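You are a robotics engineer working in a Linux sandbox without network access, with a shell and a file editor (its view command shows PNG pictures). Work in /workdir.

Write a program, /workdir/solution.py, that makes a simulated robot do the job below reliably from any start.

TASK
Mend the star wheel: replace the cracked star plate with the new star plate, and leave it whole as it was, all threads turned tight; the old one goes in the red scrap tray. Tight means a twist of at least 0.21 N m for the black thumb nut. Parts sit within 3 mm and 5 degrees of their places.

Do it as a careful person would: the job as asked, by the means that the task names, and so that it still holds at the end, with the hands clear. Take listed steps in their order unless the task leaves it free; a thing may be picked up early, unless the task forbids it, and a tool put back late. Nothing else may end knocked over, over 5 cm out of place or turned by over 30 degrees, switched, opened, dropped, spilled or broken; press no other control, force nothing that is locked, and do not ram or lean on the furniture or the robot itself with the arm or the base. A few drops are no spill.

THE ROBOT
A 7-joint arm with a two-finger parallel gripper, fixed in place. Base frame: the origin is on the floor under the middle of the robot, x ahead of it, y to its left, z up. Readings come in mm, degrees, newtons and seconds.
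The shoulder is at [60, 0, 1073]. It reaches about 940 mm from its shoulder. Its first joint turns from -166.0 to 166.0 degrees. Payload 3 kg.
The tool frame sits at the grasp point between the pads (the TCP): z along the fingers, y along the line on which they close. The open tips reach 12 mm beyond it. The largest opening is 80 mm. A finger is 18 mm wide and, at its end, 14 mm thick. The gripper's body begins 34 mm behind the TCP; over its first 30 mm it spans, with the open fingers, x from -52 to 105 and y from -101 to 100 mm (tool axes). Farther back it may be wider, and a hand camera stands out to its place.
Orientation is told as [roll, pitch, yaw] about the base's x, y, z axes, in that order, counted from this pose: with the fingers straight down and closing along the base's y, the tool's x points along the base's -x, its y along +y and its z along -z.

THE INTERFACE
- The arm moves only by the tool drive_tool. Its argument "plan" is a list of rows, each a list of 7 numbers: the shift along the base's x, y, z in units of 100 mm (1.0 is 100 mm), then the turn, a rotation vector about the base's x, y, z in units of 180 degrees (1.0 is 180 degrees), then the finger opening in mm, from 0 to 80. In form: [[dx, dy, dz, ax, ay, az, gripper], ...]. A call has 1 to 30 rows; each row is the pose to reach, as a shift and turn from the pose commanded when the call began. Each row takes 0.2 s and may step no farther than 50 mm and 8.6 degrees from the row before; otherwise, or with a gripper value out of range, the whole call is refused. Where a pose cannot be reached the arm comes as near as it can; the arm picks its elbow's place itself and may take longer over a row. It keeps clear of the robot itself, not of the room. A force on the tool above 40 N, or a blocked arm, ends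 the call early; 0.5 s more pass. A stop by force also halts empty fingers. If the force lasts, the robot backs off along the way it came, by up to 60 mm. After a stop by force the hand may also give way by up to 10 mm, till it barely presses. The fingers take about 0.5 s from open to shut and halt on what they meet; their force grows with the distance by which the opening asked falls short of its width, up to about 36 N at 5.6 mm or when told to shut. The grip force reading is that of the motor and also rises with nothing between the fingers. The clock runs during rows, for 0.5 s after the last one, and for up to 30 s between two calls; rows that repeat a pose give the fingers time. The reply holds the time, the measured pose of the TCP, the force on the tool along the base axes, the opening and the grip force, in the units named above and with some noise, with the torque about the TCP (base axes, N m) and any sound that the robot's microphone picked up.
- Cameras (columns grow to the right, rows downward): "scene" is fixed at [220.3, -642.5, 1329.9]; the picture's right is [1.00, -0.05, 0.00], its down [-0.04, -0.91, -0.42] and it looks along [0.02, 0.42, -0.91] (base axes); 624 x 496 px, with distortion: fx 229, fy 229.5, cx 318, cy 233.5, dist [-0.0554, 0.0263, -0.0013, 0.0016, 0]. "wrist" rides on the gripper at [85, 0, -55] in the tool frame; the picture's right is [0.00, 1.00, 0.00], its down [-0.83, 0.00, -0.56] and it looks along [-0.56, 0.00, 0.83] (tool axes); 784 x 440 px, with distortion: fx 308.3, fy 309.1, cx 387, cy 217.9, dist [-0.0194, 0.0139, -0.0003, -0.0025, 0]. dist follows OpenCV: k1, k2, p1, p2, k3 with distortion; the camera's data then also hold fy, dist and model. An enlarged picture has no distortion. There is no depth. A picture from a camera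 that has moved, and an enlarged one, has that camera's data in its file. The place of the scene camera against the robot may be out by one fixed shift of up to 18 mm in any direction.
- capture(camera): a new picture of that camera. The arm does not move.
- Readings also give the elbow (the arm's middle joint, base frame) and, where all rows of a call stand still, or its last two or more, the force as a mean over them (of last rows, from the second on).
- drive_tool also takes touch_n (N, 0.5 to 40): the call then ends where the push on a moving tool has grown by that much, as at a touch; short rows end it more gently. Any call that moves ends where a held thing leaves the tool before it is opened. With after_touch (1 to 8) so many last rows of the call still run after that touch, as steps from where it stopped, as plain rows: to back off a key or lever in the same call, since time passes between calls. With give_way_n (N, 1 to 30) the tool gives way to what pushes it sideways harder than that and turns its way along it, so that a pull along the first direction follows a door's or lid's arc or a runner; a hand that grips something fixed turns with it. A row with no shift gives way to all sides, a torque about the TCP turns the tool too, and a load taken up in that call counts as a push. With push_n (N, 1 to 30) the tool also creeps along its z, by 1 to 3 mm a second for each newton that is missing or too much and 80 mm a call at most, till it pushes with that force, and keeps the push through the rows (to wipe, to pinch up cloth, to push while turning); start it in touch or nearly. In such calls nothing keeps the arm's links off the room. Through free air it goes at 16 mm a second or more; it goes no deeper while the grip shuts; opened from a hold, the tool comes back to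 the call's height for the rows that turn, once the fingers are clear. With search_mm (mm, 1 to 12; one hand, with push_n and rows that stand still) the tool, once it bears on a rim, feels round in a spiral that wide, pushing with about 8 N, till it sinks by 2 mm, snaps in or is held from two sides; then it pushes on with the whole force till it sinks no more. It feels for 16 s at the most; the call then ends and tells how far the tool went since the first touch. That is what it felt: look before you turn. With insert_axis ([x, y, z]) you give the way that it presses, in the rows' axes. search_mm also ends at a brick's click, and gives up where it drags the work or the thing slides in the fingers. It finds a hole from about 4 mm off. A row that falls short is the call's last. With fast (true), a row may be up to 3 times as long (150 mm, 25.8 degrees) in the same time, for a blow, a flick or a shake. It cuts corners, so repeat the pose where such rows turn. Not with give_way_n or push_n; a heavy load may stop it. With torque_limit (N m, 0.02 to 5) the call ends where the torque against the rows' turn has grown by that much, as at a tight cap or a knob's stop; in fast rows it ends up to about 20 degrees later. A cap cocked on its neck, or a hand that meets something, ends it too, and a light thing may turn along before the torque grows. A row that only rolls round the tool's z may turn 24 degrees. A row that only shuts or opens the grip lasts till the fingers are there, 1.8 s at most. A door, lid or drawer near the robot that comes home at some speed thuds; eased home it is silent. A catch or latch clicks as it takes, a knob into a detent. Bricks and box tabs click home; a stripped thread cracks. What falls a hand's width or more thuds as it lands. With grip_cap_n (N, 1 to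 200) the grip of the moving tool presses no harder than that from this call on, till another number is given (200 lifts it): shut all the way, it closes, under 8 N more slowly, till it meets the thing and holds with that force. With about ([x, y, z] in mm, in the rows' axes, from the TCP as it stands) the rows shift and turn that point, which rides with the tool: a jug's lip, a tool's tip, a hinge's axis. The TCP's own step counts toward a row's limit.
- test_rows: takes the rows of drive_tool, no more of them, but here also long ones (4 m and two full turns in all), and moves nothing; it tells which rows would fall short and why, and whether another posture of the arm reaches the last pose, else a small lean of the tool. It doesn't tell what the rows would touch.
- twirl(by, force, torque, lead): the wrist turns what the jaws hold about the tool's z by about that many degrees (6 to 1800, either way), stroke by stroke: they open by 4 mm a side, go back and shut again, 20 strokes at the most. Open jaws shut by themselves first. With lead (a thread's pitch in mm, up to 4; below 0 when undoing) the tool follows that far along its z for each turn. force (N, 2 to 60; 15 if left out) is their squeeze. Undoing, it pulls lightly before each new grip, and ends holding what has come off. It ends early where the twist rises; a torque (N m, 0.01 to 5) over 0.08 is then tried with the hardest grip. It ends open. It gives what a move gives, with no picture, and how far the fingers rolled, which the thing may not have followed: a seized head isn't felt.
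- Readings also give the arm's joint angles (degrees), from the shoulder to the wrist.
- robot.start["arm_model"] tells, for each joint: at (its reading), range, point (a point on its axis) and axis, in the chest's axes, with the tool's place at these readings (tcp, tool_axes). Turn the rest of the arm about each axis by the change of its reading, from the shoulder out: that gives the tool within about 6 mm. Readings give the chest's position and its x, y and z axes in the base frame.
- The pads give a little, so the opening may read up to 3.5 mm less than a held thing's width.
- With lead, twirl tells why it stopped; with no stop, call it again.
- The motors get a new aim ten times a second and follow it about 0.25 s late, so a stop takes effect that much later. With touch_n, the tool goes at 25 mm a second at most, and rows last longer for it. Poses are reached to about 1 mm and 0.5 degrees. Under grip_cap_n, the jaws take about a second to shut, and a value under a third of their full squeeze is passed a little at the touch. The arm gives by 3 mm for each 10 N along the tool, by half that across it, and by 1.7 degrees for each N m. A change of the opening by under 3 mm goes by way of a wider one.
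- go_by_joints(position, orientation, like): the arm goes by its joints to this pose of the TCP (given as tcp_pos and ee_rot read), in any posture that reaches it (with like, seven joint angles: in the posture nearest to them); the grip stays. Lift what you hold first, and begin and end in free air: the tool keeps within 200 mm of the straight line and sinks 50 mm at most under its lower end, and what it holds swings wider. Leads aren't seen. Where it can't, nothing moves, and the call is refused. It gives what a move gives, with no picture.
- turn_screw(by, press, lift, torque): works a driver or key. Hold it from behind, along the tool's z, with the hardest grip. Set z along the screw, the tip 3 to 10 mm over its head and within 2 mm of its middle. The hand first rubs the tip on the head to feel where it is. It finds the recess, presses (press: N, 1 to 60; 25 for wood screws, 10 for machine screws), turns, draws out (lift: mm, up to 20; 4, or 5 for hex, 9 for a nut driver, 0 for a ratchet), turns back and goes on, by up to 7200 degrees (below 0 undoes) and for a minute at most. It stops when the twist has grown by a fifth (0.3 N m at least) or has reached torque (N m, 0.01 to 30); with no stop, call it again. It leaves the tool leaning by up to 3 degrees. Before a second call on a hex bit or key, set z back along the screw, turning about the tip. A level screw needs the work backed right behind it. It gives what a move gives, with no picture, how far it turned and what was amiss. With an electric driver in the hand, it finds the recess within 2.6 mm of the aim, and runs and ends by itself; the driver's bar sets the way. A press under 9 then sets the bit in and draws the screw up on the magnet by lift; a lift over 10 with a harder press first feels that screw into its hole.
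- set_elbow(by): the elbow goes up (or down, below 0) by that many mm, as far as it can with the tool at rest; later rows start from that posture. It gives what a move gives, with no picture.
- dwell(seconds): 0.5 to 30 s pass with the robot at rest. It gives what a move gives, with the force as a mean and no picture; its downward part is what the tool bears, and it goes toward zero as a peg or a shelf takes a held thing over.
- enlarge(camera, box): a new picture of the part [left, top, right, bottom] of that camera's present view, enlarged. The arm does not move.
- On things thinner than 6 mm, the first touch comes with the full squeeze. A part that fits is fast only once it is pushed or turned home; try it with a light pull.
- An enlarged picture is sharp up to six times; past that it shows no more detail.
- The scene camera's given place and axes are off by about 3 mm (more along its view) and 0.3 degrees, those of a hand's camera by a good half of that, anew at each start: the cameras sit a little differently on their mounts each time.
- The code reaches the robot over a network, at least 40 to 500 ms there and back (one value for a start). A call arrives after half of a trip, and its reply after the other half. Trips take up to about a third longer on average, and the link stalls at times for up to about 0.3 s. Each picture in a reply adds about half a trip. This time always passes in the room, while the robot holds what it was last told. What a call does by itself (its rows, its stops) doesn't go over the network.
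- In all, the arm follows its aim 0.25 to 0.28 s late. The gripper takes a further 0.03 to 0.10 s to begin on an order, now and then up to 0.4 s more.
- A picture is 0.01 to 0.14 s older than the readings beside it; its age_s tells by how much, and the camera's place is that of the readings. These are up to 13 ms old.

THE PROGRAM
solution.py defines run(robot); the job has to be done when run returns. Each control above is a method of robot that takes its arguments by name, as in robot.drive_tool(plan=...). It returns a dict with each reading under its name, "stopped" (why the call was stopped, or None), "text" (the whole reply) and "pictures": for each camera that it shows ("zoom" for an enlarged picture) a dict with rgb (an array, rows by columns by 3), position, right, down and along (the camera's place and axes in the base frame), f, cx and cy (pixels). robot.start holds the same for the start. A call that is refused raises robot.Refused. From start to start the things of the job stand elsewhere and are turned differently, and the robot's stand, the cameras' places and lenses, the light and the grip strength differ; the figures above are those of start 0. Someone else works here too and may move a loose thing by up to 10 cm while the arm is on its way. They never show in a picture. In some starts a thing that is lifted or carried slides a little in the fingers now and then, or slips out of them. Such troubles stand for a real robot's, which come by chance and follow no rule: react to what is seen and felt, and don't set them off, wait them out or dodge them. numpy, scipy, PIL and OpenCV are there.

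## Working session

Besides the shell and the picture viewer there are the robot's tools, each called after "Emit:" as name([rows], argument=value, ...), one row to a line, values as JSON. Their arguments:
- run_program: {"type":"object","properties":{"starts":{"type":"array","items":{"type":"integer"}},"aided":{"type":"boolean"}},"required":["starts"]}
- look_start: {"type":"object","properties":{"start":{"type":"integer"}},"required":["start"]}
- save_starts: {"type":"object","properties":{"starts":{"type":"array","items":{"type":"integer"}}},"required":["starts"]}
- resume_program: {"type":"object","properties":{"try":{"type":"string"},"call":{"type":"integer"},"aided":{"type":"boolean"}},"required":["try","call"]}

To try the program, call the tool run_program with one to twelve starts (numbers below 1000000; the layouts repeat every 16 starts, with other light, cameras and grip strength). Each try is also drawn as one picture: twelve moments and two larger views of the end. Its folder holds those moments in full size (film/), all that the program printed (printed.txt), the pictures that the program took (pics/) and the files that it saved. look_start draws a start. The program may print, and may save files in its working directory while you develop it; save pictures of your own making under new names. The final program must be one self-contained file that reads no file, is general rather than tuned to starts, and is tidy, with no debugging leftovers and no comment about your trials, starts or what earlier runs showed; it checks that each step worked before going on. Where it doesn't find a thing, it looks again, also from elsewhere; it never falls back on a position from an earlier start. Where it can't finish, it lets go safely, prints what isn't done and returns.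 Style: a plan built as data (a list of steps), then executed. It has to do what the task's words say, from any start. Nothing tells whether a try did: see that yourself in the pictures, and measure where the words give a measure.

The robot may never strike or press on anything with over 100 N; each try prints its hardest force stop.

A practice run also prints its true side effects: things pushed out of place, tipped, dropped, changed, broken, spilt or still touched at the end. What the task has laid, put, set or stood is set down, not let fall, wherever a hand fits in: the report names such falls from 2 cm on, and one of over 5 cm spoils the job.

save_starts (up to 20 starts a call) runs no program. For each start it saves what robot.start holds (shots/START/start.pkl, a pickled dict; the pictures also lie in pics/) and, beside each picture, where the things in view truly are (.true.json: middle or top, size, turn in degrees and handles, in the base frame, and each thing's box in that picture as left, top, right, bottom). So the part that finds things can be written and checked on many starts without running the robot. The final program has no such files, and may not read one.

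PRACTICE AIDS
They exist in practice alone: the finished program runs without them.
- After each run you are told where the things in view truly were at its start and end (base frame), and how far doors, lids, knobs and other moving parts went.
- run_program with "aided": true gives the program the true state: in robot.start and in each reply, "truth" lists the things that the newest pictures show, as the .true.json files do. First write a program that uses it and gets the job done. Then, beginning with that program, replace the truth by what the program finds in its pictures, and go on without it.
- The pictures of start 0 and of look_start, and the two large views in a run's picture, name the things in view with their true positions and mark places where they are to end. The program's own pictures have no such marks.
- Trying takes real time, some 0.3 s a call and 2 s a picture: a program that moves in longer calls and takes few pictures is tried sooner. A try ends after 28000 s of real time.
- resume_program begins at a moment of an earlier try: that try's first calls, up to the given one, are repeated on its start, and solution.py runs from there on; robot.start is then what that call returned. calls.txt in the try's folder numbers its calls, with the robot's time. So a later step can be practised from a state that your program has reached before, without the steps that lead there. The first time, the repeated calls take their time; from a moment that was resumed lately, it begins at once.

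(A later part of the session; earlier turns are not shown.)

View /workdir/tmp/m.png

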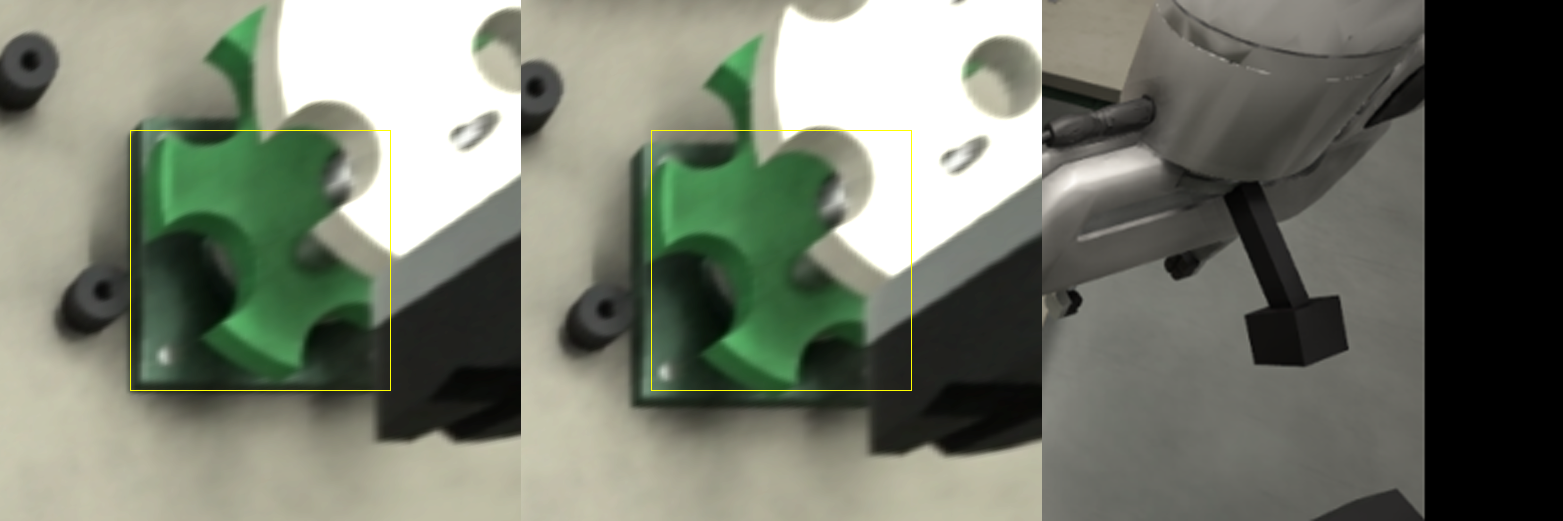

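```bash
cd /workdir; ls; wc -l src/*; cat build.sh
```

```text
build.sh
pics
runs
shots
solution.py
src
start0
tmp
  362 src/a_vision.py
  131 src/b_arm.py
  823 src/c_job.py
  104 src/z_dev.py
 1420 total
#!/bin/sh
cd /workdir
if [ "$1" = final ]; then cat src/a_vision.py src/b_arm.py src/c_job.py > solution.py
else cat src/a_vision.py src/b_arm.py src/c_job.py src/z_dev.py $1 > solution.py; fi
python3 -c "import ast;ast.parse(open('solution.py').read())"
```

```bash
cd /workdir; cat src/c_job.py
```

```text
# ---------------------------------------------------------------- the parts

PITCH = 1.25          # of the studs' thread
STUD_TIPS = 9.0       # heights over the white plate's top face, when it is in its place
BENCH = -96.0
TRAVEL = 70.0
OVERVIEW = 190.0
ALOFT = 290.0
TIGHT = 0.32          # N m; the task asks for 0.21 at least
TRIES = 6

# The hand's palm, body, back and camera in its own frame: the ends in x, the half width and the underside.
HAND_BLOCKS = [(-21, 21, 102, 34), (-35, 35, 102, 46), (0, 52, 20, 43), (-105, 0, 25, 43)]

# Points on what is fixed of the wheel: the tips of the studs and the rims of the flange and of the foot.
FIXTURE = np.vstack([centre + radius * heading(np.arange(0, 360, 10)) for centre, radius in
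                     [*[(stud + STUD_TIPS * UP, 4) for stud in STUDS], (-60 * UP, 50), (-84 * UP, 85)]])


def is_dark(face, ground):
    return face.sum() < 0.6 * ground.sum()


def is_green(face, ground):
    return face[1] > max(face[0], face[2], 1.15 * (face[0] + face[2]) / 2)


def is_pale(face, ground):
    return not is_dark(face, ground) and not is_green(face, ground) and face.max() < 1.7 * face.min()


@dataclass(frozen=True, eq=False)
class Kind:
    shape: object
    coloured: object  # tells from the colours of its face and of the ground round it whether it can be this
    share: float      # of its edges that a close picture has to show
    room: float       # radius of bare bench that it needs
    grips: tuple      # poses of the hand in the part's frame
    opening: float    # of the fingers, to reach over it
    width: float      # that the fingers read when they hold it
    lies: tuple = ()  # the ways (yaw, tilt) in which a turned part can come to rest

    @property
    def height(self):
        return self.shape.height

    @property
    def is_plate(self):
        return isinstance(self.shape, StarPlate)


def round_grips(depth):
    return tuple(level(-depth * UP, yaw) for yaw in range(0, 360, 30))


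def tooth_grips(radius):
    """Across the neck of a tooth between two studs, with the finger tips just short of the lower face."""
    return tuple(level(radius * heading(a) + 3.7 * UP, a + 180) for a in (60, 180, 300))


NUT = Kind(THUMB_NUT, is_dark, 0.47, 30, round_grips(1.5), 44, 27,
           ((0, 0), (0, 180), *product(range(0, 360, 20), (47, 90))))
SPACER = Kind(TUBE, is_pale, 0.55, 30, round_grips(7), 36, 17.6, ((0, 0), *product(range(0, 180, 10), (90,))))
WHITE = Kind(WHITE_PLATE, is_pale, 0.62, 100, tooth_grips(67.5), 57, 44)
GREEN = Kind(GREEN_PLATE, is_green, 0.62, 100, tooth_grips(67), 46, 34)


@dataclass(eq=False)
class Part:
    kind: Kind
    seat: Pose            # its place in the wheel, in the wheel's frame
    pose: Pose = None     # where it was last seen or put
    berth: object = None  # the spot that is kept for its foot while it is off the wheel
    astray: bool = False  # whether it is a turned part that may have fallen over, which one picture can't tell


def bill_of_parts():
    parts = {"white plate": Part(WHITE, Pose()), "cracked plate": Part(GREEN, Pose(-50 * UP)),
             "new plate": Part(GREEN, Pose(-50 * UP))}
    for number, stud in enumerate(STUDS, 1):
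        parts[f"nut {number}"] = Part(NUT, Pose(stud + 16 * UP))
        parts[f"spacer {number}"] = Part(SPACER, Pose(stud - 10 * UP))
    return parts


def looks_like(view, kind, pose):
    """Whether that pose is fairly in view and has the part's colour."""
    shape = kind.shape
    ring = (shape.radius * 1.2 + 10) * heading(np.arange(0, 360, 10)) - kind.height * UP
    return (view.shows(view.project(pose.apply(shape.points))).mean() > 0.4
            and kind.coloured(view.colour(pose.apply(shape.face)), view.colour(pose.apply(ring))))


def recognise(view, kind, guess):
    """The share of the part's edges that lie on edges near guess (0 if the colour is wrong), and its pose."""
    guesses = [guess, guess * level((0, 0, 0), 60)] if kind.is_plate else [guess]
    slack = [5, 5, 8, 5, 5, 3] if kind.is_plate else [4, 4, 0, 0, 0, 0]
    fits = [fit([view], kind.shape, start, slack, (6, 4, 3, 2, 2)) for start in guesses]
    pose, share, _ = max(fits, key=lambda found: found[1])
    return share * looks_like(view, kind, pose), pose


def sightings(views, kind, centres, count, least_share):
    """Poses in the boxes round those centres where the views agree on a turned part, the best first."""
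    shape, found = kind.shape, []
    for guess in (guess for centre in centres for guess in sweep(views, shape, kind.lies, centre, count)):
        pose, share, _ = fit(views, shape, guess, [2, 2, 2, 0, 0, 5], (3, 2, 2))
        shown = np.concatenate([view.shows(view.project(pose.apply(shape.edges(pose.inv().apply(view.pose.p))[0])))
                                for view in views])
        if share > least_share and shown.mean() > 0.6:
            found.append(((share - 0.4) * shown.sum(), pose))
    return [pose for _, pose in sorted(found, key=lambda item: -item[0])]


def rescue_grips(part):
    """Ways to take a turned part however it lies: poses of the hand, each with its span and its drawback."""
    shape, axis = part.kind.shape, part.pose.R.apply(UP)
    centre, points = middle(shape, part.pose), part.pose.apply(shape.points)
    for yaw in bearing(axis) + np.arange(0, 360, 30 if abs(axis[2]) > 0.9 else 90):
        length, span, _ = np.ptp(about_z(-yaw).apply(points), axis=0)
        leeway = 14 if length > 30 else 4
        for shift, lean in product((0, -leeway, leeway), (0, -15, 15, -30, 30)):
            z = max(points[:, 2].min() + 15.5 + abs(lean) / 15, points[:, 2].max() - 7)
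            hand = Pose(at_height(centre + shift * heading(yaw), z), about_z(yaw) * about_y(lean))
            yield hand, span, 3 * (abs(lean) + abs(shift) + abs(span - part.kind.width))


def wheel_in(view, centre, reach, heights, step):
    """Poses that the view offers for the whole wheel: a white plate with three dark nuts on it."""
    for z in heights:
        for _, guess in match(view, WHITE_PLATE, Pose(at_height(centre, z)), reach, step, 2):
            pose, share, _ = fit([view], WHITE_PLATE, guess, [15, 15, 30, 0, 0, 5], (4, 3, 2, 2, 2))
            turns = [pose, pose * level((0, 0, 0), 60)]
            face = view.colour(pose.apply(WHITE_PLATE.face))
            nuts = [np.max([view.colour(p.apply(THUMB_NUT.face + stud + 16 * UP)) for stud in STUDS], 0) for p in turns]
            darker = int(np.argmin(np.sum(nuts, 1)))
            if share > 0.55 and is_pale(face, face) and is_dark(nuts[darker], face):
                yield turns[darker]


def tray_in(view, centre, step=3.0):
    """The pose of the tray's rim (None without a large red patch), and the share of the tray that is in view.

    A spot counts as tray if the picture is red there both at the rim's height and at the floor's.
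    """
    grid = centre + square_grid(400, step)
    pixels = view.project(np.stack([grid, grid - (TRAY_HEIGHT - TRAY_FLOOR) * UP]))
    colour, shown = view.sample(pixels), view.shows(pixels).all(0)
    red = shown & (colour[..., 0] > 1.4 * colour[..., 1:].max(-1)).all(0)
    votes, cells = (2 * red - shown).astype(np.float32), square_grid(1.45 * TRAY_HALF, step)

    def covered(points, pose):
        return np.abs(pose.inv().apply(points)[..., :2]).max(-1) < TRAY_HALF

    yaws = np.arange(0, 90, 2.0)
    scores = np.array([cv2.filter2D(votes, -1, covered(cells, level((0, 0, 0), yaw)).astype(np.float32),
                                    borderType=cv2.BORDER_CONSTANT) for yaw in yaws])
    turn, row, column = np.unravel_index(scores.argmax(), scores.shape)
    pose = level(grid[row, column], yaws[turn])
    inside = covered(grid, pose)
    return (pose if red[inside].mean() > 0.25 else None), shown[inside].mean()


def bare_bench(view, centre, step=4.0):
    """A grid round centre at the bench's height, and how far each cell is from anything but bare bench."""
    grid = centre + square_grid(380, step)
    pixels = view.project(grid)
    shown = view.shows(pixels)
    image = cv2.GaussianBlur(np.log(view.sample(pixels) + 12), (0, 0), 0.8)
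    slope = np.hypot(cv2.Sobel(image, cv2.CV_32F, 1, 0), cv2.Sobel(image, cv2.CV_32F, 0, 1)).max(2) / 8
    hue = image - image.mean(2, keepdims=True)
    near = shown & (np.abs(apart(grid, centre) - 140) < 20)
    plain = shown & (slope < 0.035) & (np.abs(hue - np.median(hue[near], 0)).max(2) < 0.06)
    _, marks, sizes, _ = cv2.connectedComponentsWithStats((~plain).astype(np.uint8))
    plain |= sizes[marks, cv2.CC_STAT_AREA] * step ** 2 < 200    # specks and stains, smaller than any part
    count, patches = cv2.connectedComponents(plain.astype(np.uint8), connectivity=4)
    bench = patches == 1 + np.bincount(patches[near], minlength=count + 1)[1:].argmax()
    return grid, step * cv2.distanceTransform(np.pad(bench, 1).astype(np.uint8), cv2.DIST_L2, 5)[1:-1, 1:-1]


# ---------------------------------------------------------------- the job

class Job:
    def __init__(self, robot):
        self.robot = robot
        self.arm = Arm(robot)
        self.parts = bill_of_parts()
        self.wheel = None     # the white plate's seat, with x along the stud that points away from the robot
        self.tray = None      # the middle of its rim
        self.held = None      # the part in the fingers
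        self.in_hand = None   # its pose in the hand's frame
        self.missed = []      # poses of the hand that have given no hold since the last one
        self.lost = []        # turned parts that fell out of sight while the wheel was stripped

    def height(self, over_wheel):
        return self.wheel.p[2] + over_wheel

    def travel(self, hand):
        self.arm.travel(hand, self.height(TRAVEL))

    def within_reach(self, p):
        out = at_height(p - self.arm.shoulder, 0)
        return p + out * (np.clip(np.linalg.norm(out), 340, 765) / np.linalg.norm(out) - 1)

    # ------------------------------------------------------------ finding things

    def look(self, at, over_wheel=TRAVEL):
        """A picture with that point well in view."""
        z = self.height(over_wheel)
        back = 0.47 * (z + self.arm.mount.p[2] - at[2]) + self.arm.mount.p[0]
        self.travel(level(self.within_reach(at_height(at, z) - back * heading(self.wheel.yaw)), self.wheel.yaw))
        return self.view()

    def view(self):
        if self.held is None:
            return self.arm.view()
        rim = self.held.kind.shape.radius * heading(np.arange(0, 360, 20))
        return self.arm.view(hidden=[self.in_hand.apply(np.vstack([rim, rim - self.held.kind.height * UP]))])

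    def sightings_of_wheel(self):
        """Rough poses of the wheel, from both cameras, first as the arm stands and then with it swung aside."""
        arm = self.arm
        heights = sorted(range(580, 1100, 30), key=lambda z: abs(z - 820))
        for turn in (0, -35, 35, -70, 70):
            arm.travel(Pose(arm.shoulder, about_z(turn)) * Pose(-arm.shoulder) * arm.home, arm.home.p[2])
            for view in (View(self.robot.capture(camera="scene")["pictures"]["scene"]), arm.view()):
                yield from wheel_in(view, arm.shoulder + [250, 0, 0], 850, heights, 5.0)

    def places(self, last):
        """Spots that cover the bench, beginning where a thing was last."""
        spots = [self.wheel.apply([u, v, BENCH]) for u in (20, -150) for v in range(-420, 421, 210)]
        centre = at_height((last or self.wheel).p, self.height(BENCH))
        return [centre] + sorted(spots, key=lambda spot: apart(spot, centre))

    def taken(self, part, pose):
        """Whether another part is known to be there."""
        offsets = [(other.kind, middle(other.kind.shape, other.pose) - middle(part.kind.shape, pose))
                   for other in self.parts.values() if other is not part and other.pose]
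        return any(abs(off[2]) < 30 and apart(off, 0) < (kind.shape.radius if kind is part.kind else 9)
                   for kind, off in offsets)

    def shortlist(self, part, poses):
        """The first few of the poses that are distinct and not those of other parts."""
        shape, found = part.kind.shape, []
        for pose in poses:
            if not self.taken(part, pose) and all(apart(middle(shape, pose), middle(shape, f)) > 10 for f in found):
                found.append(pose)
        return found[:3]

    @staticmethod
    def confirm(view, part, guess):
        """The part's pose, if the view shows it close to guess."""
        share, pose = recognise(view, part.kind, guess)
        return pose if share > part.kind.share else None

    def plates_in(self, view, part, planes, reach):
        """Poses in or near those planes where the view seems to show the plate, the best first."""
        kind = part.kind
        matches = [item for plane in planes for item in match(view, kind.shape, plane, reach, 5.0, 2)]
        guesses = (guess for _, guess in sorted(matches, key=lambda item: -item[0]) if looks_like(view, kind, guess))
        found = sorted((recognise(view, kind, guess) for guess in islice(guesses, 30)), key=lambda item: -item[0])
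        return self.shortlist(part, [pose for share, pose in found if share > kind.share - 0.08])

    def borne(self, part, poses):
        """Those of the poses in which the bench or a known thing could bear the part."""
        obstacles = KDTree(self.obstacles(part))
        for pose in poses:
            points = pose.apply(part.kind.shape.points)
            if points[:, 2].min() < self.height(BENCH) + 12 or obstacles.query(points)[0].min() < 15:
                yield pose

    def examine(self, part, at, close):
        """Poses round that point where three pictures, close or from high up, agree on the turned part."""
        at, side = at_height(at, self.height(-50)), heading(self.wheel.yaw + 90)
        height = TRAVEL + 60 * (apart(at, self.wheel.p) < 90) if close else OVERVIEW
        views = [self.look(at + shift * side, height) for shift in (-90, 0, 90)]
        floor = at_height(at, self.height(BENCH) + 2 + BOX[2] / 2)
        centres = list(floor + square_grid(0 if close else 160, BOX[0]).reshape(-1, 3))
        centres += [centre + BOX[2] * UP for centre in centres if apart(centre, self.wheel.p) < 130]
        count, least_share = (30, 0.72) if close else (4, 0.6)
        return self.shortlist(part, self.borne(part, sightings(views, part.kind, centres, count, least_share)))

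    def spot(self, part, guess):
        """Look closely at guess. Tells whether the part is about there, and notes its pose."""
        pose = None
        if not part.astray:
            view = self.look(guess.p)
            pose = self.confirm(view, part, guess)
        if pose is None and part.kind.is_plate:
            pose = next((self.confirm(view, part, near) for near in self.plates_in(view, part, [guess], 40)), None)
        elif pose is None:
            pose = next(iter(self.examine(part, middle(part.kind.shape, guess), close=True)), None)
            part.astray = pose is None or pose.tilt > 20
< truncated lines 296-471 >
...elf.arm.settle(self.hand_for(place, turn).raised(height + 5))
        if not self.regard():
            raise Trouble("it sits oddly in the fingers")
        hand = self.hand_for(place, turn)
        self.arm.settle(hand.raised(height))
        return hand

    def carry(self, place, turn):
        """Bring the held part high over the place."""
        hand = self.hand_for(place, turn)
        self.travel(hand.raised(self.height(TRAVEL) - hand.p[2]))
        self.regard()

    def touch_down(self, hand, leeway=3):
        """Lower the held part till it rests, which should be with the hand in that pose."""
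        arm = self.arm
        for _ in range(3):
            if arm.pose.p[2] > hand.p[2] + 6 and not arm.feel(hand.raised(5), 3, touch=6):
                continue
            if arm.feel(hand.raised(-2 - leeway), 0.8, touch=3):
                raise Trouble("nothing bears it where it should rest")
            if arm.pose.p[2] < hand.p[2] + 2:
                return
        if arm.pose.p[2] > hand.p[2] + leeway:
            raise Trouble(f"it rests {arm.pose.p[2] - hand.p[2]:.1f} mm too high")

    def let_go(self, opening):
        arm = self.arm
        if self.held:
            self.held.pose, self.held = arm.pose * self.in_hand, None
        arm.grip(opening)
        arm.feel(arm.pose.backed(25), 5, touch=10)
        arm.rise(self.height(TRAVEL))

    def set_down(self, place):
        """Lower the held part from high over the place, and leave it there."""
        part = self.held
        self.travel(self.hand_for(place, 30).raised(40))
        self.regard()
        hand = self.hand_for(place, 30)
        self.arm.settle(hand.raised(15))
        self.touch_down(hand, leeway=9)
        self.let_go(part.kind.opening)
        part.pose = level(at_height(part.pose.p, place.p[2]), part.pose.yaw)
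        self.check(part, place, 12)

    def park(self, part):
        """Set the held part down at its berth. A berth that it can't be lowered onto is given up."""
        if part.berth is None:
            self.plan_berth(part)
        place = level(part.berth + part.kind.height * UP, self.wheel.yaw)
        self.carry(place, 30)
        try:
            self.set_down(place)
        except Trouble:
            if self.held and self.arm.holding:
                part.berth = None
            raise

    def put_in_tray(self, part):
        for _ in range(3):
            place = level(self.tray.p + (TRAY_FLOOR + part.kind.height - TRAY_HEIGHT) * UP, self.wheel.yaw)
            self.carry(place, 30)
            seen, _ = tray_in(self.view(), self.tray.p)
            if seen is None:
                break
            if apart(seen.p, self.tray.p) < 8:
                self.set_down(place)
                return
            self.tray = seen
        raise Trouble("the tray is no longer there")

    def put_on_studs(self, part):
        """Thread the held part onto the studs, feeling round if it meets their tips, and lower it to its seat."""
        arm, kind = self.arm, part.kind
        seat, turn = self.wheel * part.seat, kind.shape.period
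        slide = self.height(STUD_TIPS) + kind.height - seat.p[2]
        if self.clearance(self.hand_for(seat, turn), part) < -2:
            raise Trouble("this grip leaves the hand no room at the wheel")
        self.carry(seat, turn)
        for offset in [np.zeros(3), *1.3 * heading(np.arange(0, 360, 60)), *2.6 * heading(np.arange(0, 360, 30))]:
            hand = self.line_up(Pose(seat.p + offset, seat.R), turn, slide + 3)
            if arm.feel(hand.raised(slide - 6), 1.0, touch=4):
                break
        else:
            raise Trouble("it does not go onto the studs")
        self.touch_down(Pose(at_height(arm.pose.p, hand.p[2]), arm.pose.R))
        self.let_go(kind.opening)
        part.pose = seat
        self.check(part, seat, 3)
        part.pose = seat

    def start_thread(self, nut):
        """Stand the held nut on its stud."""
        seat = self.wheel * nut.seat
        slide = self.height(STUD_TIPS) + NUT.height - seat.p[2]
        self.carry(seat, 30)
        self.touch_down(self.line_up(seat, 30, slide + 3).raised(slide - 2))

    def run_down(self, nut):
        """Twirl the nut between the fingers down its stud till the twist rises."""
        arm = self.arm
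        self.held, nut.pose = None, self.wheel * nut.seat
        for _ in range(4):
            arm.twirl(1800, force=20, torque=TIGHT)
            if arm.stopped:
                break
        is_tight = "twist" in arm.stopped
        self.let_go(NUT.opening)
        if not is_tight:
            raise Trouble("it does not run down")
        self.check(nut, self.wheel * nut.seat, 2.2)

    def put_down(self):
        """Set down what the hand holds, right below, and get clear."""
        arm = self.arm
        if self.held and arm.holding:
            arm.feel(Pose(at_height(arm.pose.p, self.height(BENCH)), arm.pose.R), 3, touch=4)
        if self.held:
            self.held.astray = not self.held.kind.is_plate
        self.let_go(max(arm.width + 8, 44))

    def recover(self):
        """Get the hand clear, with its part if it still holds it well."""
        arm = self.arm
        if self.held and arm.holding and not self.held.astray:
            arm.feel(arm.pose.raised(max(0.0, self.height(TRAVEL) - arm.pose.p[2])), 4, touch=15)
        else:
            self.put_down()
        arm.unwind(self.height(ALOFT))

    # ------------------------------------------------------------ standing up what has fallen

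    def open_spot(self, part):
        """A spot in easy reach, either side of the wheel, with bare bench round it and room for a leaning hand."""
        obstacles, spots = KDTree(self.obstacles(part)[:, :2]), []
        for side in (-1, 1):
            place = self.wheel.apply([-180, 280 * side, BENCH])
            grid, free = bare_bench(self.look(place, OVERVIEW), place)
            room = np.minimum(2 * free, obstacles.query(grid[..., :2])[0])
            room[abs(apart(grid, self.arm.shoulder) - 540) > 130] = 0
            spots.append((room.max(), grid.reshape(-1, 3)[room.argmax()]))
        return max(spots, key=lambda spot: spot[0])[1]

    def seize(self, part, hand, span, lift):
        """Take a fallen part with the hand in that pose, and draw it back."""
        arm = self.arm
        if self.clearance(hand, part, span + 14) < -3:
            raise Trouble("the hand can't get at it")
        self.missed.append(hand)
        arm.opening, part.astray = span + 14, True
        self.travel(hand.backed(100))
        self.close_in(hand)
        arm.grip(0, give_way_n=3.0)
        self.take_hold(part, span)
        if not arm.feel(arm.pose.backed(lift), 4, touch=10):
            raise Trouble("it catches on something")

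    def lay_down(self, part):
        """Lower the held part to the bench as it hangs, and leave it to settle."""
        arm = self.arm
        lowest = (arm.pose * self.in_hand).apply(part.kind.shape.points)[:, 2].min()
        self.touch_down(arm.pose.raised(self.height(BENCH) - lowest), leeway=9)
        self.let_go(arm.width + 20)

    def shift(self, part, spot, turn, yaw):
        """Lay the part at the spot, turned back by turn; if its turn doesn't matter, with the hand at that yaw."""
        hand, span, _ = min(rescue_grips(part), key=lambda g: self.awkwardness(g[0], part, g[1] + 14) + g[2])
        centre = middle(part.kind.shape, part.pose)
        self.seize(part, hand, span, 100)
        self.travel(level(spot + 55 * UP, yaw - hand.yaw if turn is None else -turn) * Pose(-centre) * hand)
        self.lay_down(part)

    def tip(self, part, spot, yaw):
        """Take the lying part with the hand leaning one way, and set it down with the hand leaning the other."""
        arm, kind, tilt = self.arm, part.kind, part.pose.tilt
        part.pose = lying(kind.shape, middle(kind.shape, part.pose), yaw, tilt)
        point = at_height(part.pose.apply(kind.grips[0].p), self.height(BENCH) + 17.5)
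        self.seize(part, Pose(point, about_z(yaw) * about_y(-30)), kind.width, 45)
        goal = Pose(at_height(spot, arm.pose.p[2]), about_z(yaw) * about_y(min(tilt - 30, 52)))
        if not (arm.line(goal, 10) and arm.is_at(goal, 6, 4)):
            raise Trouble("the hand did not get to its place")
        self.lay_down(part)
        arm.unwind(self.height(ALOFT))

    def rescue(self, part):
        """Bring a turned part that has fallen over, or into a corner, to an open spot and stand it up there."""
        spot = None
        for _ in range(8):
            tilt = part.pose.tilt
            if tilt < 20 and (self.is_on_studs(part) or self.clearance(self.best_grip(part), part) > 0):
                return
            spot = self.open_spot(part) if spot is None else spot
            yaw = bearing(spot - self.arm.shoulder) + 90    # the wrist can lean farthest sideways
            turn = wrap(bearing(part.pose.R.apply(-UP)) - yaw, 180 if part.kind is SPACER else 360)
            turn = turn if 20 < tilt < 160 else None
            if tilt > 20 and apart(middle(part.kind.shape, part.pose), spot) < 40 and abs(turn or 0) < 25:
                self.tip(part, spot, yaw + (turn or 0))
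            else:
                self.shift(part, spot, turn, yaw)
            self.find(part)
        raise Trouble("it does not stay upright")

    # ------------------------------------------------------------ the steps

    def survey(self):
        """Find the wheel, and measure it and the hand camera's mount from several sides."""
        arm = self.arm
        for rough in self.sightings_of_wheel():
            outward = bearing(rough.p - arm.shoulder)
            self.wheel = level(rough.p, outward)
            view = self.look(rough.p, OVERVIEW)
            close = next(wheel_in(view, rough.p, 100, rough.p[2] + np.array([0, 20, -20, 40, -40]), 3.0), None)
            if close:
                break
        else:
            raise Trouble("the wheel is nowhere to be seen")
        self.wheel = level(close.p, outward + wrap(close.yaw - outward, 120))
        views = [view]
        for place, yaw, pitch in CALIBRATION:
            self.travel(self.wheel * Pose(place, about_z(yaw) * about_y(pitch)))
            views.append(arm.view())
        mount = arm.mount
        for reaches in ((12, 8, 5, 3), (3, 2, 2)):
            self.wheel, share, mount = fit(views, WHITE_PLATE, self.wheel, [5, 5, 5, 0, 0, 3], reaches, mount)
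        if share < 0.55:
            raise Trouble("the views of the wheel do not agree")
        arm.mount = mount
        for name, part in self.parts.items():
            if name != "new plate":
                part.pose = self.wheel * part.seat

    def locate_tray(self):
        for place in self.places(self.tray):
            for _ in range(3):
                pose, in_view = tray_in(self.look(place, OVERVIEW), place + TRAY_HEIGHT * UP)
                if pose is None:
                    break
                if in_view > 0.9 and apart(pose.p, place) < 100:
                    self.tray = pose
                    return
                place = pose.p - TRAY_HEIGHT * UP
        raise Trouble("the tray is nowhere to be seen")

    def locate(self, name):
        """Find a loose part; the spot where it lies is kept for it."""
        part = self.parts[name]
        self.find(part)
        part.berth = part.pose.p - part.kind.height * UP

    def lay_aside(self, name):
        """Take the part off the wheel. If it falls out of sight it is left for later, as a plate may hide it."""
        part = self.parts[name]
        if not self.held:
            if self.is_on_studs(part):
                self.plan_berth(part)
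            if part.astray and not self.search(part):
                print(f"{name} has fallen out of sight")
                part.pose = None
                self.lost.append(part)
                return
            self.pick(part)
        self.park(part)

    def retrieve_lost(self):
        """Look again for what fell out of sight, now that the wheel is open."""
        while self.lost:
            if not self.held:
                self.pick(self.lost[0])
            self.park(self.lost[0])
            self.lost.pop(0)

    def scrap(self, name):
        part = self.parts[name]
        self.locate_tray()
        if not self.held:
            self.pick(part)
        self.put_in_tray(part)

    def mount(self, name):
        """Put the part in its place in the wheel. After a failed try it is first set down for a fresh grip."""
        part = self.parts[name]
        if self.held:
            self.park(part)
        self.pick(part)
        if part.kind is NUT:
            self.start_thread(part)
            self.run_down(part)
        else:
            self.put_on_studs(part)

    def tighten(self, name):
        """Turn the nut on in small steps till the wrist reads the twist."""
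        arm, nut = self.arm, self.parts[name]
        self.reach_over(nut)
        arm.grip(0)
        for _ in range(25):
            arm.line(arm.pose * level((0, 0, 0), -1.5), 1)
            if arm.torque[2] > TIGHT:
                print(f"{name} is tight: {arm.torque[2]:.2f} N m")
                self.let_go(NUT.opening)
                return
        self.run_down(nut)
        raise Trouble("it was still loose")

    def stand_clear(self):
        self.look(self.wheel.apply([-60, 0, 0]), OVERVIEW)

    def do(self, step, *names):
        """Carry out a step of the plan, with further tries after a trouble. Tells whether it is done."""
        for attempt in range(TRIES):
            try:
                if attempt and self.wheel:
                    self.recover()
                step(self, *names)
                return True
            except (Trouble, self.robot.Refused) as trouble:
                print(f"{words(step, *names)}: {trouble}")
        return False


def words(step, *names):
    return " ".join([step.__name__.replace("_", " "), *names])


# Poses of the hand in the wheel's frame (place, yaw, pitch) from which the camera is calibrated.
CALIBRATION = [((0, 0, 110), 180, 0), ((0, 0, 110), 90, 0), ((-40, 0, 135), 0, -25), ((-20, 70, 110), 0, 0),
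               ((0, 0, 75), 0, 0)]

NUTS = ["nut 1", "nut 2", "nut 3"]
SPACERS = ["spacer 1", "spacer 2", "spacer 3"]
PLAN = [
    (Job.survey,),
    (Job.locate_tray,),
    (Job.locate, "new plate"),
    *[(Job.lay_aside, name) for name in NUTS + ["white plate"] + SPACERS],
    (Job.retrieve_lost,),
    (Job.scrap, "cracked plate"),
    *[(Job.mount, name) for name in ["new plate"] + SPACERS + ["white plate"] + NUTS],
    *[(Job.tighten, name) for name in NUTS],
    (Job.stand_clear,),
]


def run(robot):
    job = Job(robot)
    for number, step in enumerate(PLAN):
        if not job.do(*step):
            if job.wheel:
                job.do(Job.put_down)
            print("Not done:", "; ".join(words(*left) for left in PLAN[number:]))
            return
    print("The wheel is mended.")
```

```bash
cd /workdir; sed -n 290,475p src/c_job.py
```

```text
            pose = self.confirm(view, part, guess)
        if pose is None and part.kind.is_plate:
            pose = next((self.confirm(view, part, near) for near in self.plates_in(view, part, [guess], 40)), None)
        elif pose is None:
            pose = next(iter(self.examine(part, middle(part.kind.shape, guess), close=True)), None)
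            part.astray = pose is None or pose.tilt > 20
        part.pose = pose or part.pose
        return pose is not None

    def guesses(self, part):
        """Poses that the part may have, from looks round its last place and over the whole bench."""
        places = self.places(part.pose)
        if not part.kind.is_plate:
            for place in places:
                yield from self.examine(part, place, close=False)
            return
        flat, leaning = (0,), (0, 15, 30, 45)
        looks = [(places[0], 200, leaning)] if part.pose else []
        looks += [(place, 330, flat) for place in places] + [(place, 170, leaning) for place in places]
        for place, reach, tilts in looks:
            planes = [Pose(place + z * UP, Rot.from_rotvec(tilt * heading(way), degrees=True))
                      for tilt in tilts for way in np.linspace(0, 360, tilt // 3 + 1, endpoint=False)
                      for z in range(10 - 2 * tilt, 125 + 2 * tilt, 20)]
            yield from self.plates_in(self.look(place, OVERVIEW), part, planes, reach)

    def search(self, part):
        """Look where the part should be, and failing that all over the bench. Tells whether it is found."""
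        return bool(part.pose) and self.spot(part, part.pose) or any(self.spot(part, g) for g in self.guesses(part))

    def find(self, part):
        if not self.search(part):
            raise Trouble("it is nowhere to be seen")

    def check(self, part, place, tolerance):
        """See that the part has stayed in that place."""
        if (not self.spot(part, part.pose) or part.pose.tilt > 3
                or np.linalg.norm(part.pose.p - place.p) > tolerance):
            raise Trouble("it is not where it was put")

    def choose_berth(self, part, seen):
        """A bare spot of the bench for the part, close to the wheel and on the robot's side of it, if there is one."""
        grid, free = seen
        for other in self.parts.values():
            if other is not part and other.berth is not None:
                free = np.minimum(free, apart(grid, other.berth) - other.kind.room)
        out = apart(grid, self.arm.shoulder)
        from_wheel = apart(grid, self.wheel.p)
        cost = from_wheel + 20 * np.maximum(0, part.kind.room + 8 - free)
        usable = (out > 330) & (out < 760) & (from_wheel > 150) & (self.wheel.inv().apply(grid)[..., 0] < -60)
        cost[~usable | (free < part.kind.room - 10)] = np.inf
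        return grid[np.unravel_index(cost.argmin(), cost.shape)] if np.isfinite(cost.min()) else None

    def plan_berth(self, part):
        """Look over the bench for a spot to keep for the part; the white plate has first choice."""
        white = self.parts["white plate"]
        for u, v in ((0, 0), (-70, 330), (-70, -330)):
            view = self.look(self.wheel.apply([-110, v, BENCH]), OVERVIEW)
            seen = bare_bench(view, self.wheel.apply([u, v, BENCH]))
            if white.berth is None:
                white.berth = self.choose_berth(white, seen)
            part.berth = self.choose_berth(part, seen)
            if part.berth is not None:
                return
        raise Trouble("the bench has no room for it")

    # ------------------------------------------------------------ handling things

    def is_on_studs(self, part):
        off = self.wheel.inv().apply(part.pose.p) - part.seat.p
        return apart(off, 0) < 8 and off[2] > -5

    def obstacles(self, part):
        """Points on the tops of all the things but that part."""
        others = [other.pose.apply(points) for other in self.parts.values() if other is not part and other.pose
                  for points in (other.kind.shape.points, other.kind.shape.face)]
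        return np.vstack([*others, self.tray.apply(TRAY_RIM), self.wheel.apply(FIXTURE)])

    def clearance(self, hand, part, opening=None):
        """How far the open hand in that pose stays from the things round the part."""
        x, y, z = hand.inv().apply(self.obstacles(part)).T
        out, taper = abs(y) - (opening or part.kind.opening) / 2, np.clip(z / 40, 0, 1)
        gaps = [np.max([abs(x) - 9 - 4 * taper, -out, out - 14 - 15 * taper, 4 * (-12 - z)], 0).min()]
        for front, back, side, under in HAND_BLOCKS:
            corners = hand.apply(list(product((front, back), (-side, side), (under,))))
            gaps.append(np.max([front - x, x - back, abs(y) - side, under - z], 0).min())
            gaps.append(corners[:, 2].min() - self.height(BENCH))
        return min(gaps)

    def awkwardness(self, hand, part, opening=None):
        """Low for a pose of the hand that is clear of things, in easy reach, and faces away from the robot."""
        out = apart(hand.p, self.arm.shoulder)
        missed = sum(apart(hand.p, m.p) < 5 and abs(wrap(hand.yaw - m.yaw)) < 15 for m in self.missed)
        return (abs(wrap(hand.yaw - self.wheel.yaw)) + 30 * max(0, 8 - self.clearance(hand, part, opening))
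                + 10 * max(0, out - 770, 320 - out) + 150 * missed)

    def best_grip(self, part):
        """A plate's teeth in line with the studs are a last resort: held by one, it can't go down the studs."""
        options = [(part.pose * grip, 0) for grip in part.kind.grips]
        if part.kind.is_plate:
            options += [(part.pose * level((0, 0, 0), 60) * grip, 200) for grip in part.kind.grips]
        return min(options, key=lambda option: self.awkwardness(option[0], part) + option[1])[0]

    def hand_for(self, place, turn):
        """The hand's pose that brings the held part to that place, turned by any multiple of turn."""
        hands = [place * level((0, 0, 0), yaw) * self.in_hand.inv() for yaw in range(0, 360, turn)]
        return min(hands, key=lambda hand: self.awkwardness(hand, self.held))

    def close_in(self, hand):
        """Feel the last of the way to that pose, round a part."""
        self.arm.settle(hand.backed(18))
        self.arm.feel(hand, 2.5)
        if not self.arm.is_at(hand, 3.5, 4):
            raise Trouble("the fingers did not get round it")

    def reach_over(self, part):
        """Find the part and bring the open fingers round it."""
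        kind = part.kind
        self.find(part)
        if not kind.is_plate:
            self.rescue(part)
            axis = self.wheel.apply(part.seat.p) if self.is_on_studs(part) else part.pose.p
            part.pose = level(at_height(axis, part.pose.p[2]), self.wheel.yaw)
        hand = self.best_grip(part)
        self.missed.append(hand)
        self.arm.opening = float(kind.opening)
        self.travel(hand.backed(40))
        seen = self.confirm(self.view(), part, part.pose)
        if seen is None or apart(seen.p, part.pose.p) > 6:
            raise Trouble("it is no longer there")
        self.close_in(hand)

    def take_hold(self, part, width):
        arm = self.arm
        if abs(arm.width - width) > 3.5:
            raise Trouble(f"the fingers shut to {arm.width:.1f} mm")
        arm.least_width = width - 6
        self.held, self.in_hand, self.missed = part, arm.pose.inv() * part.pose, []
        if not part.kind.is_plate and not part.astray:
            self.in_hand = Pose(self.in_hand.p * [1, 0, 1])

    def unscrew(self, nut):
        for _ in range(5):
            self.arm.twirl(-1800, force=30, torque=1.0)
            if self.arm.opening == 0:
                nut.pose = self.arm.pose.raised(1.5)
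                return
        raise Trouble("it does not come off")

    def pick(self, part):
        """Take the part and lift it clear; near the studs it is felt up till it is over their tips."""
        arm, kind = self.arm, part.kind
        self.reach_over(part)
        if kind is NUT and self.is_on_studs(part):
            self.unscrew(part)
        else:
            arm.grip(0, give_way_n=3.0)
        self.take_hold(part, kind.width)
        near_studs = apart(part.pose.p, self.wheel.p) < kind.shape.radius + 45
        lift = self.height(STUD_TIPS) + kind.height - part.pose.p[2] if near_studs else 0
        if not arm.feel(arm.pose.raised(max(lift, 0) + 12), 4, touch=10):
            raise Trouble("it catches on something")
        arm.rise(self.height(TRAVEL))
        self.regard()

    def regard(self):
        """See how the held part sits in the fingers; it may have slid. Tells whether the picture shows it."""
        view, kind = self.arm.view(hand=Pose()), self.held.kind
        slack, leans = ([3, 2, 3, 2, 8, 3], range(-12, 41, 4)) if kind.is_plate else ([2, 0.5, 2, 0, 0, 0], [0])

        def fitted(slide, lean):
            return fit([view], kind.shape, Pose(slide * UP, about_y(lean)) * self.in_hand, slack, (5, 3, 2, 2))[:2]

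        pose, share = fitted(0, 0)
        if share < 0.7:
            pose, share = max((fitted(*shift) for shift in product(range(-10, 7, 2), leans)), key=lambda f: f[1])
        if share > kind.share - 0.1:
            self.in_hand = pose
        return self.in_hand is pose

    def line_up(self, place, turn, height):
        """Hold the part that high over the place, by a fresh look at it. Gives the hand's pose at the place."""
        self.arm.settle(self.hand_for(place, turn).raised(height + 5))
        if not self.regard():
            raise Trouble("it sits oddly in the fingers")
        hand = self.hand_for(place, turn)
        self.arm.settle(hand.raised(height))
```

```bash
cd /workdir; cat src/b_arm.py; cat src/z_dev.py
```

```text
# ---------------------------------------------------------------- the arm

class Trouble(Exception):
    """Something went amiss that another try may mend."""


class Arm:
    """Moves the hand. The hand's pose has its origin at the TCP; unturned, the fingers point down."""

    def __init__(self, robot):
        self.robot = robot
        self.note(robot.start)
        self.home = self.pose
        self.opening = min(80.0, self.width)
        self.mount = self.pose.inv() * View.given_pose(robot.start["pictures"]["wrist"])
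        self.shoulder = robot.start["chest position"] + np.array(robot.start["arm_model"]["point"][1])
        self.least_width = 0.0    # under which the fingers have lost what they held

    @property
    def holding(self):
        return self.width > self.least_width > 0

    def note(self, reply):
        self.pose = Pose(reply["tcp_pos"], Rot.from_euler("xyz", reply["ee_rot"], degrees=True))
        self.width = reply["gripper_width"]
        self.joints = reply["joint angles"]
        self.torque = np.array(reply["wrist_torque"])
        self.stopped = reply["stopped"] or ""

    def follow(self, poses, **options):
        """Go through the poses, one a row. Tells whether nothing stopped the hand."""
        for first in range(0, len(poses), 20):
            turn_back = self.pose.R.inv()
            rows = [[*(pose.p - self.pose.p) / 100, *(pose.R * turn_back).as_rotvec() / np.pi, self.opening]
                    for pose in poses[first:first + 20]]
            self.note(self.robot.drive_tool(plan=np.array(rows).tolist(), **options))
            if self.width < self.least_width or "left the tool" in self.stopped:
                raise Trouble("it slipped out of the fingers")
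            if self.stopped:
                return False
        return True

    def line(self, goal, pace, **options):
        """Go straight to goal, pace mm a row."""
        way = np.r_[goal.p - self.pose.p, (goal.R * self.pose.R.inv()).as_rotvec(degrees=True)]
        rows = int(max(np.linalg.norm(way[:3]) / pace, np.linalg.norm(way[3:]) / 6)) + 1
        return self.follow([self.pose.nudged(way * k / rows) for k in range(1, rows + 1)], **options)

    def feel(self, goal, pace, touch=5.0):
        """Go straight to goal, yielding sideways. Tells whether the hand got there untouched."""
        return self.line(goal, pace, give_way_n=1.5, touch_n=touch)

    def is_at(self, goal, mm, degrees):
        turn = np.degrees((goal.R * self.pose.R.inv()).magnitude())
        return np.linalg.norm(self.pose.p - goal.p) < mm and turn < degrees

    def settle(self, goal):
        """Come to rest very close to goal, in free air."""
        for _ in range(4):
            if not self.line(goal, 8, give_way_n=5.0, touch_n=8.0):
                raise Trouble("the hand met something")
            if apart(self.pose.p, goal.p) < 0.4 and self.is_at(goal, 1.5, 0.5):
                return
        if not self.is_at(goal, 2.5, 2):
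            raise Trouble("the hand did not get to its place")

    def swing(self, goal):
        """Go to goal on an arc round the shoulder, turning the way that leaves the wrist more room."""
        ends = [(bearing(h.p - self.shoulder), apart(h.p, self.shoulder), h.p[2], h.yaw,
                 *(about_z(-h.yaw) * h.R).as_rotvec(degrees=True)) for h in (self.pose, goal)]
        start, way = np.array(ends[0]), np.subtract(ends[1], ends[0])
        way[0] = wrap(way[0])
        way[3] = min(wrap(way[3]) + np.array([0, -360, 360]),
                     key=lambda turn: max(abs(self.joints[6] + way[0] - turn + 45), 145) + abs(turn) / 100)
        length = np.linalg.norm([np.radians(way[0]) * max(ends[0][1], ends[1][1]), way[1], way[2]])
        rows = int(max(length / 35, (abs(way[3]) + np.linalg.norm(way[4:])) / 7)) + 1
        poses = []
        for k in range(1, rows + 1):
            angle, radius, z, yaw, *lean = start + way * k / rows
            poses.append(Pose(at_height(self.shoulder + radius * heading(angle), z),
                              about_z(yaw) * Rot.from_rotvec(lean, degrees=True)))
        return self.follow(poses)

    def rise(self, height):
        if self.pose.p[2] < height - 4:
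            self.line(self.pose.raised(height - self.pose.p[2]), 20)

    def unwind(self, height):
        """If the upper arm or the forearm has rolled far, take up a plain posture at that height."""
        if abs(self.joints[2]) > 25 or abs(self.joints[4]) > 60:
            self.rise(height)
            out = float(bearing(self.pose.p - self.shoulder))
            place = at_height(self.shoulder + 520 * heading(out), height).tolist()
            with suppress(self.robot.Refused):
                self.note(self.robot.go_by_joints(position=place, orientation=[0, 0, out],
                                                  like=[out, 0, 0, 120, 0, 60, 0]))

    def travel(self, goal, height):
        """Go up to at least that height, higher with a leaning hand, across, and down to goal."""
        height += 2.5 * max(0.0, self.pose.tilt - 3, goal.tilt - 3)
        self.rise(height)
        above = goal.raised(max(0.0, height - goal.p[2]))
        if not any(self.swing(above) and self.is_at(above, 6, 4) for _ in range(2)):
            raise Trouble("the hand did not get to its place")
        if goal.p[2] < height - 1 and not self.line(goal, 20):
            raise Trouble("the hand met something")

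    def grip(self, opening, **options):
        self.opening, self.least_width = min(80.0, float(opening)), 0.0
        self.follow([self.pose] * 3, **options)

    def twirl(self, by, force, torque):
        self.least_width = 0.0
        self.note(self.robot.twirl(by=by, force=force, torque=torque, lead=float(np.sign(by)) * PITCH))
        self.opening = 0.0 if "still held" in self.stopped else min(80.0, self.width)

    def fingers(self):
        """The corners of the pads and of the shanks, in the hand's frame."""
        pad = [(x, y, z) for x in (-10, 10) for y in (-1, 15.5) for z in (-13, 9)]
        shank = [(x, y, 3) for x in (-10.5, 10.5) for y in (8, 17)] + [(x, y, 40) for x in (-13, 13) for y in (4, 29)]
        return [(np.array(piece) + [0, self.width / 2, 0]) * [1, side, 1] for piece in (pad, shank) for side in (-1, 1)]

    def view(self, hand=None, hidden=()):
        """A picture from the wrist, in the base frame, or in that frame in which the hand has the given pose."""
        if hand is None:
            self.note(self.robot.dwell(seconds=0.5))    # the hand creeps on a little after a move
            hand = self.pose
        picture = self.robot.capture(camera="wrist")["pictures"]["wrist"]
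        return View(picture, hand, self.mount, [hand.apply(corners) for corners in [*self.fingers(), *hidden]])


# ======================= development only
import time as _time, traceback as _tb
np.set_printoptions(suppress=True, linewidth=200)
_S = dict(t=0, truth=[], n=0, job=None, last=None)
def _w(p):
    j = _S['job']
    if j is None or j.wheel is None: return f"{p.p.round(1)} yaw {p.yaw:.1f}"
    q = j.wheel.inv() * p
    return f"{q.p.round(1)} r{q.R.as_rotvec(degrees=True).round(1)}"
def _h(p): return f"{p.p.round(1)} r{p.R.as_rotvec(degrees=True).round(1)}"
_print = print
def _file(*a):
    with open('log.txt', 'a') as f: _print(*a, file=f)
def print(*a): _file('PRINT', *a); _print(*a)
def _log(*a): _file(f"  [{_S['n']} {_S['t']:.0f}s]", *a)
def _truth(key=''):
    j = _S['job']; out = []
    if j.wheel is None: return ''
    for t in _S['truth']:
        if key in t['name'] and 'centre' in t:
            c = np.array(t['centre']) + [0, 0, t['size'][2] / 2]
            out.append(f"{t['name'].split()[-1] if 'plate' not in t['name'] else t['name'].split()[0]}{j.wheel.inv().apply(c).round(0).astype(int).tolist()}" + (f"tilt{t['tilt']}" if t['tilt'] else ''))
    return ' '.join(out)
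class _R:
    def __init__(s, r): s.r = r; s.start = r.start; s.Refused = r.Refused
    def __getattr__(s, k):
        f = getattr(s.r, k)
        def g(**kw):
            r = f(**kw); _S['n'] += 1; _S['t'] = r.get('t', _S['t'])
            if 'truth' in r and k in ('capture',): _S['truth'] = r['truth']
            snd = [l for l in r['text'].split('\n') if l.startswith(('sound', 'heard', 'short', 'row', 'note'))]
            if k == 'twirl' or r.get('stopped') or snd:
                P = Pose(r['tcp_pos'], Rot.from_euler('xyz', r['ee_rot'], degrees=True))
                _log(k, 'at', _w(P), 'F', r['wrist_force'], 'T', r['wrist_torque'], 'w', r['gripper_width'], r.get('fingers rolled', ''), (r['stopped'] or '').replace('the force on the tool changed by as much as was asked','TOUCH').split('; the commanded')[0][:120], snd or '')
            return r
        return g
def _wrap(cls, name, after):
    f = getattr(cls, name)
    def g(self, *a, **k):
        r = f(self, *a, **k); after(self, r, *a); return r
    g.__name__ = name; setattr(cls, name, g)
def _name(j, p): return next(n for n, q in j.parts.items() if q is p)
_rec = recognise
def recognise(view, kind, guess):
    r = _rec(view, kind, guess); _S['last'] = r; return r
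_fit = fit
def fit(views, shape, *a, **k):
    r = _fit(views, shape, *a, **k); _S.setdefault('fits', []).append(r[1]); return r
_conf = Job.confirm
def _confirm(j, v, p, g):
    r = _conf(v, p, g)
    _log('confirm', _name(j, p), 'OK' if r else 'NO', f"{_S['last'][0]:.2f}", _w(_S['last'][1]), 'off', (_S['last'][1].p - g.p).round(1), '| true', _truth(_name(j, p).split()[0]))
    return r
Job.confirm = _confirm
_tray = tray_in
def tray_in(v, c):
    r = _tray(v, c); _log('tray', r[0] and _w(r[0]), f"in view {r[1]:.2f}", '| true', _truth('tray')); return r
_wrap(Job, 'plates_in', lambda j, r, v, p, *a: _log('candidates', _name(j, p), [_w(x) for x in r]))
_ex = Job.examine
def _examine(j, p, at, close):
    _S['fits'] = []; r = _ex(j, p, at, close); sh = p.kind.shape
    _log('examine', _name(j, p), 'close' if close else 'far', j.wheel.inv().apply(at).round(), f"top share {max(_S['fits']):.2f}",
         [(j.wheel.inv().apply(middle(sh, x)).round(1).tolist(), round(x.tilt), round(wrap(bearing(x.R.apply(-UP)) - j.wheel.yaw))) for x in r],
         '| true', [(j.wheel.inv().apply(t['centre']).round(1).tolist(), t['tilt']) for t in _S['truth'] if _name(j, p).split()[0] in t['name']])
    return r
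Job.examine = _examine
_wrap(Job, 'open_spot', lambda j, r, p: _log('spot', j.wheel.inv().apply(r).round()))
_sz = Job.seize
def _seize(j, p, hand, span, lift):
    _log('seize', _w(hand), 'tilt', round(hand.tilt), 'span', round(span), 'clear', round(j.clearance(hand, p, span + 14), 1)); _sz(j, p, hand, span, lift)
Job.seize = _seize
_uw = Arm.unwind
def _unwind(a, h):
    q = a.joints; _uw(a, h); _log('unwind', q, a.joints if a.joints is not q else 'not needed')
Arm.unwind = _unwind
_reg = Job.regard
def _regard(j):
    _S['fits'] = []; before = j.in_hand
    try: return _reg(j)
    finally: _log('regard', _h(j.in_hand), f"share {_S['fits'][0]:.2f}/{max(_S['fits']):.2f}", 'was', _h(before), 'w', j.arm.width)
Job.regard = _regard
_wrap(Job, 'choose_berth', lambda j, r, p, s: _log('berth', _name(j, p), r is not None and j.wheel.inv().apply(r).round()))
_wrap(Job, 'touch_down', lambda j, r, h, *a: _log('down: dz', round(j.arm.pose.p[2] - h.p[2], 1), 'part at', _w(j.arm.pose * j.in_hand)))
_wrap(Job, 'take_hold', lambda j, r, p, w: _log('hold', _name(j, p), 'w', j.arm.width, _h(j.in_hand)))
_line = Arm.line
def _line2(a, goal, pace, **k):
    r = _line(a, goal, pace, **k)
    if pace == 1 and not k: _log('twist', round(a.pose.yaw, 1), a.torque[2])
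    return r
Arm.line = _line2
_do = Job.do
def _do2(j, step, *names):
    _S['job'] = j; t0 = _time.process_time(); _file('==', step.__name__, *names)
    r = _do(j, step, *names)
    if step.__name__ == 'survey' and r: _log('wheel', _h(j.wheel), 'mount', _h(j.arm.mount), 'share', round(_S['fits'][-1], 2))
    _log('done; cpu', round(_time.process_time() - t0, 1), _truth())
    return r
Job.do = _do2
_run = run
def run(robot):
    try: _run(_R(robot))
    except Exception: _tb.print_exc(); print(_tb.format_exc())
```

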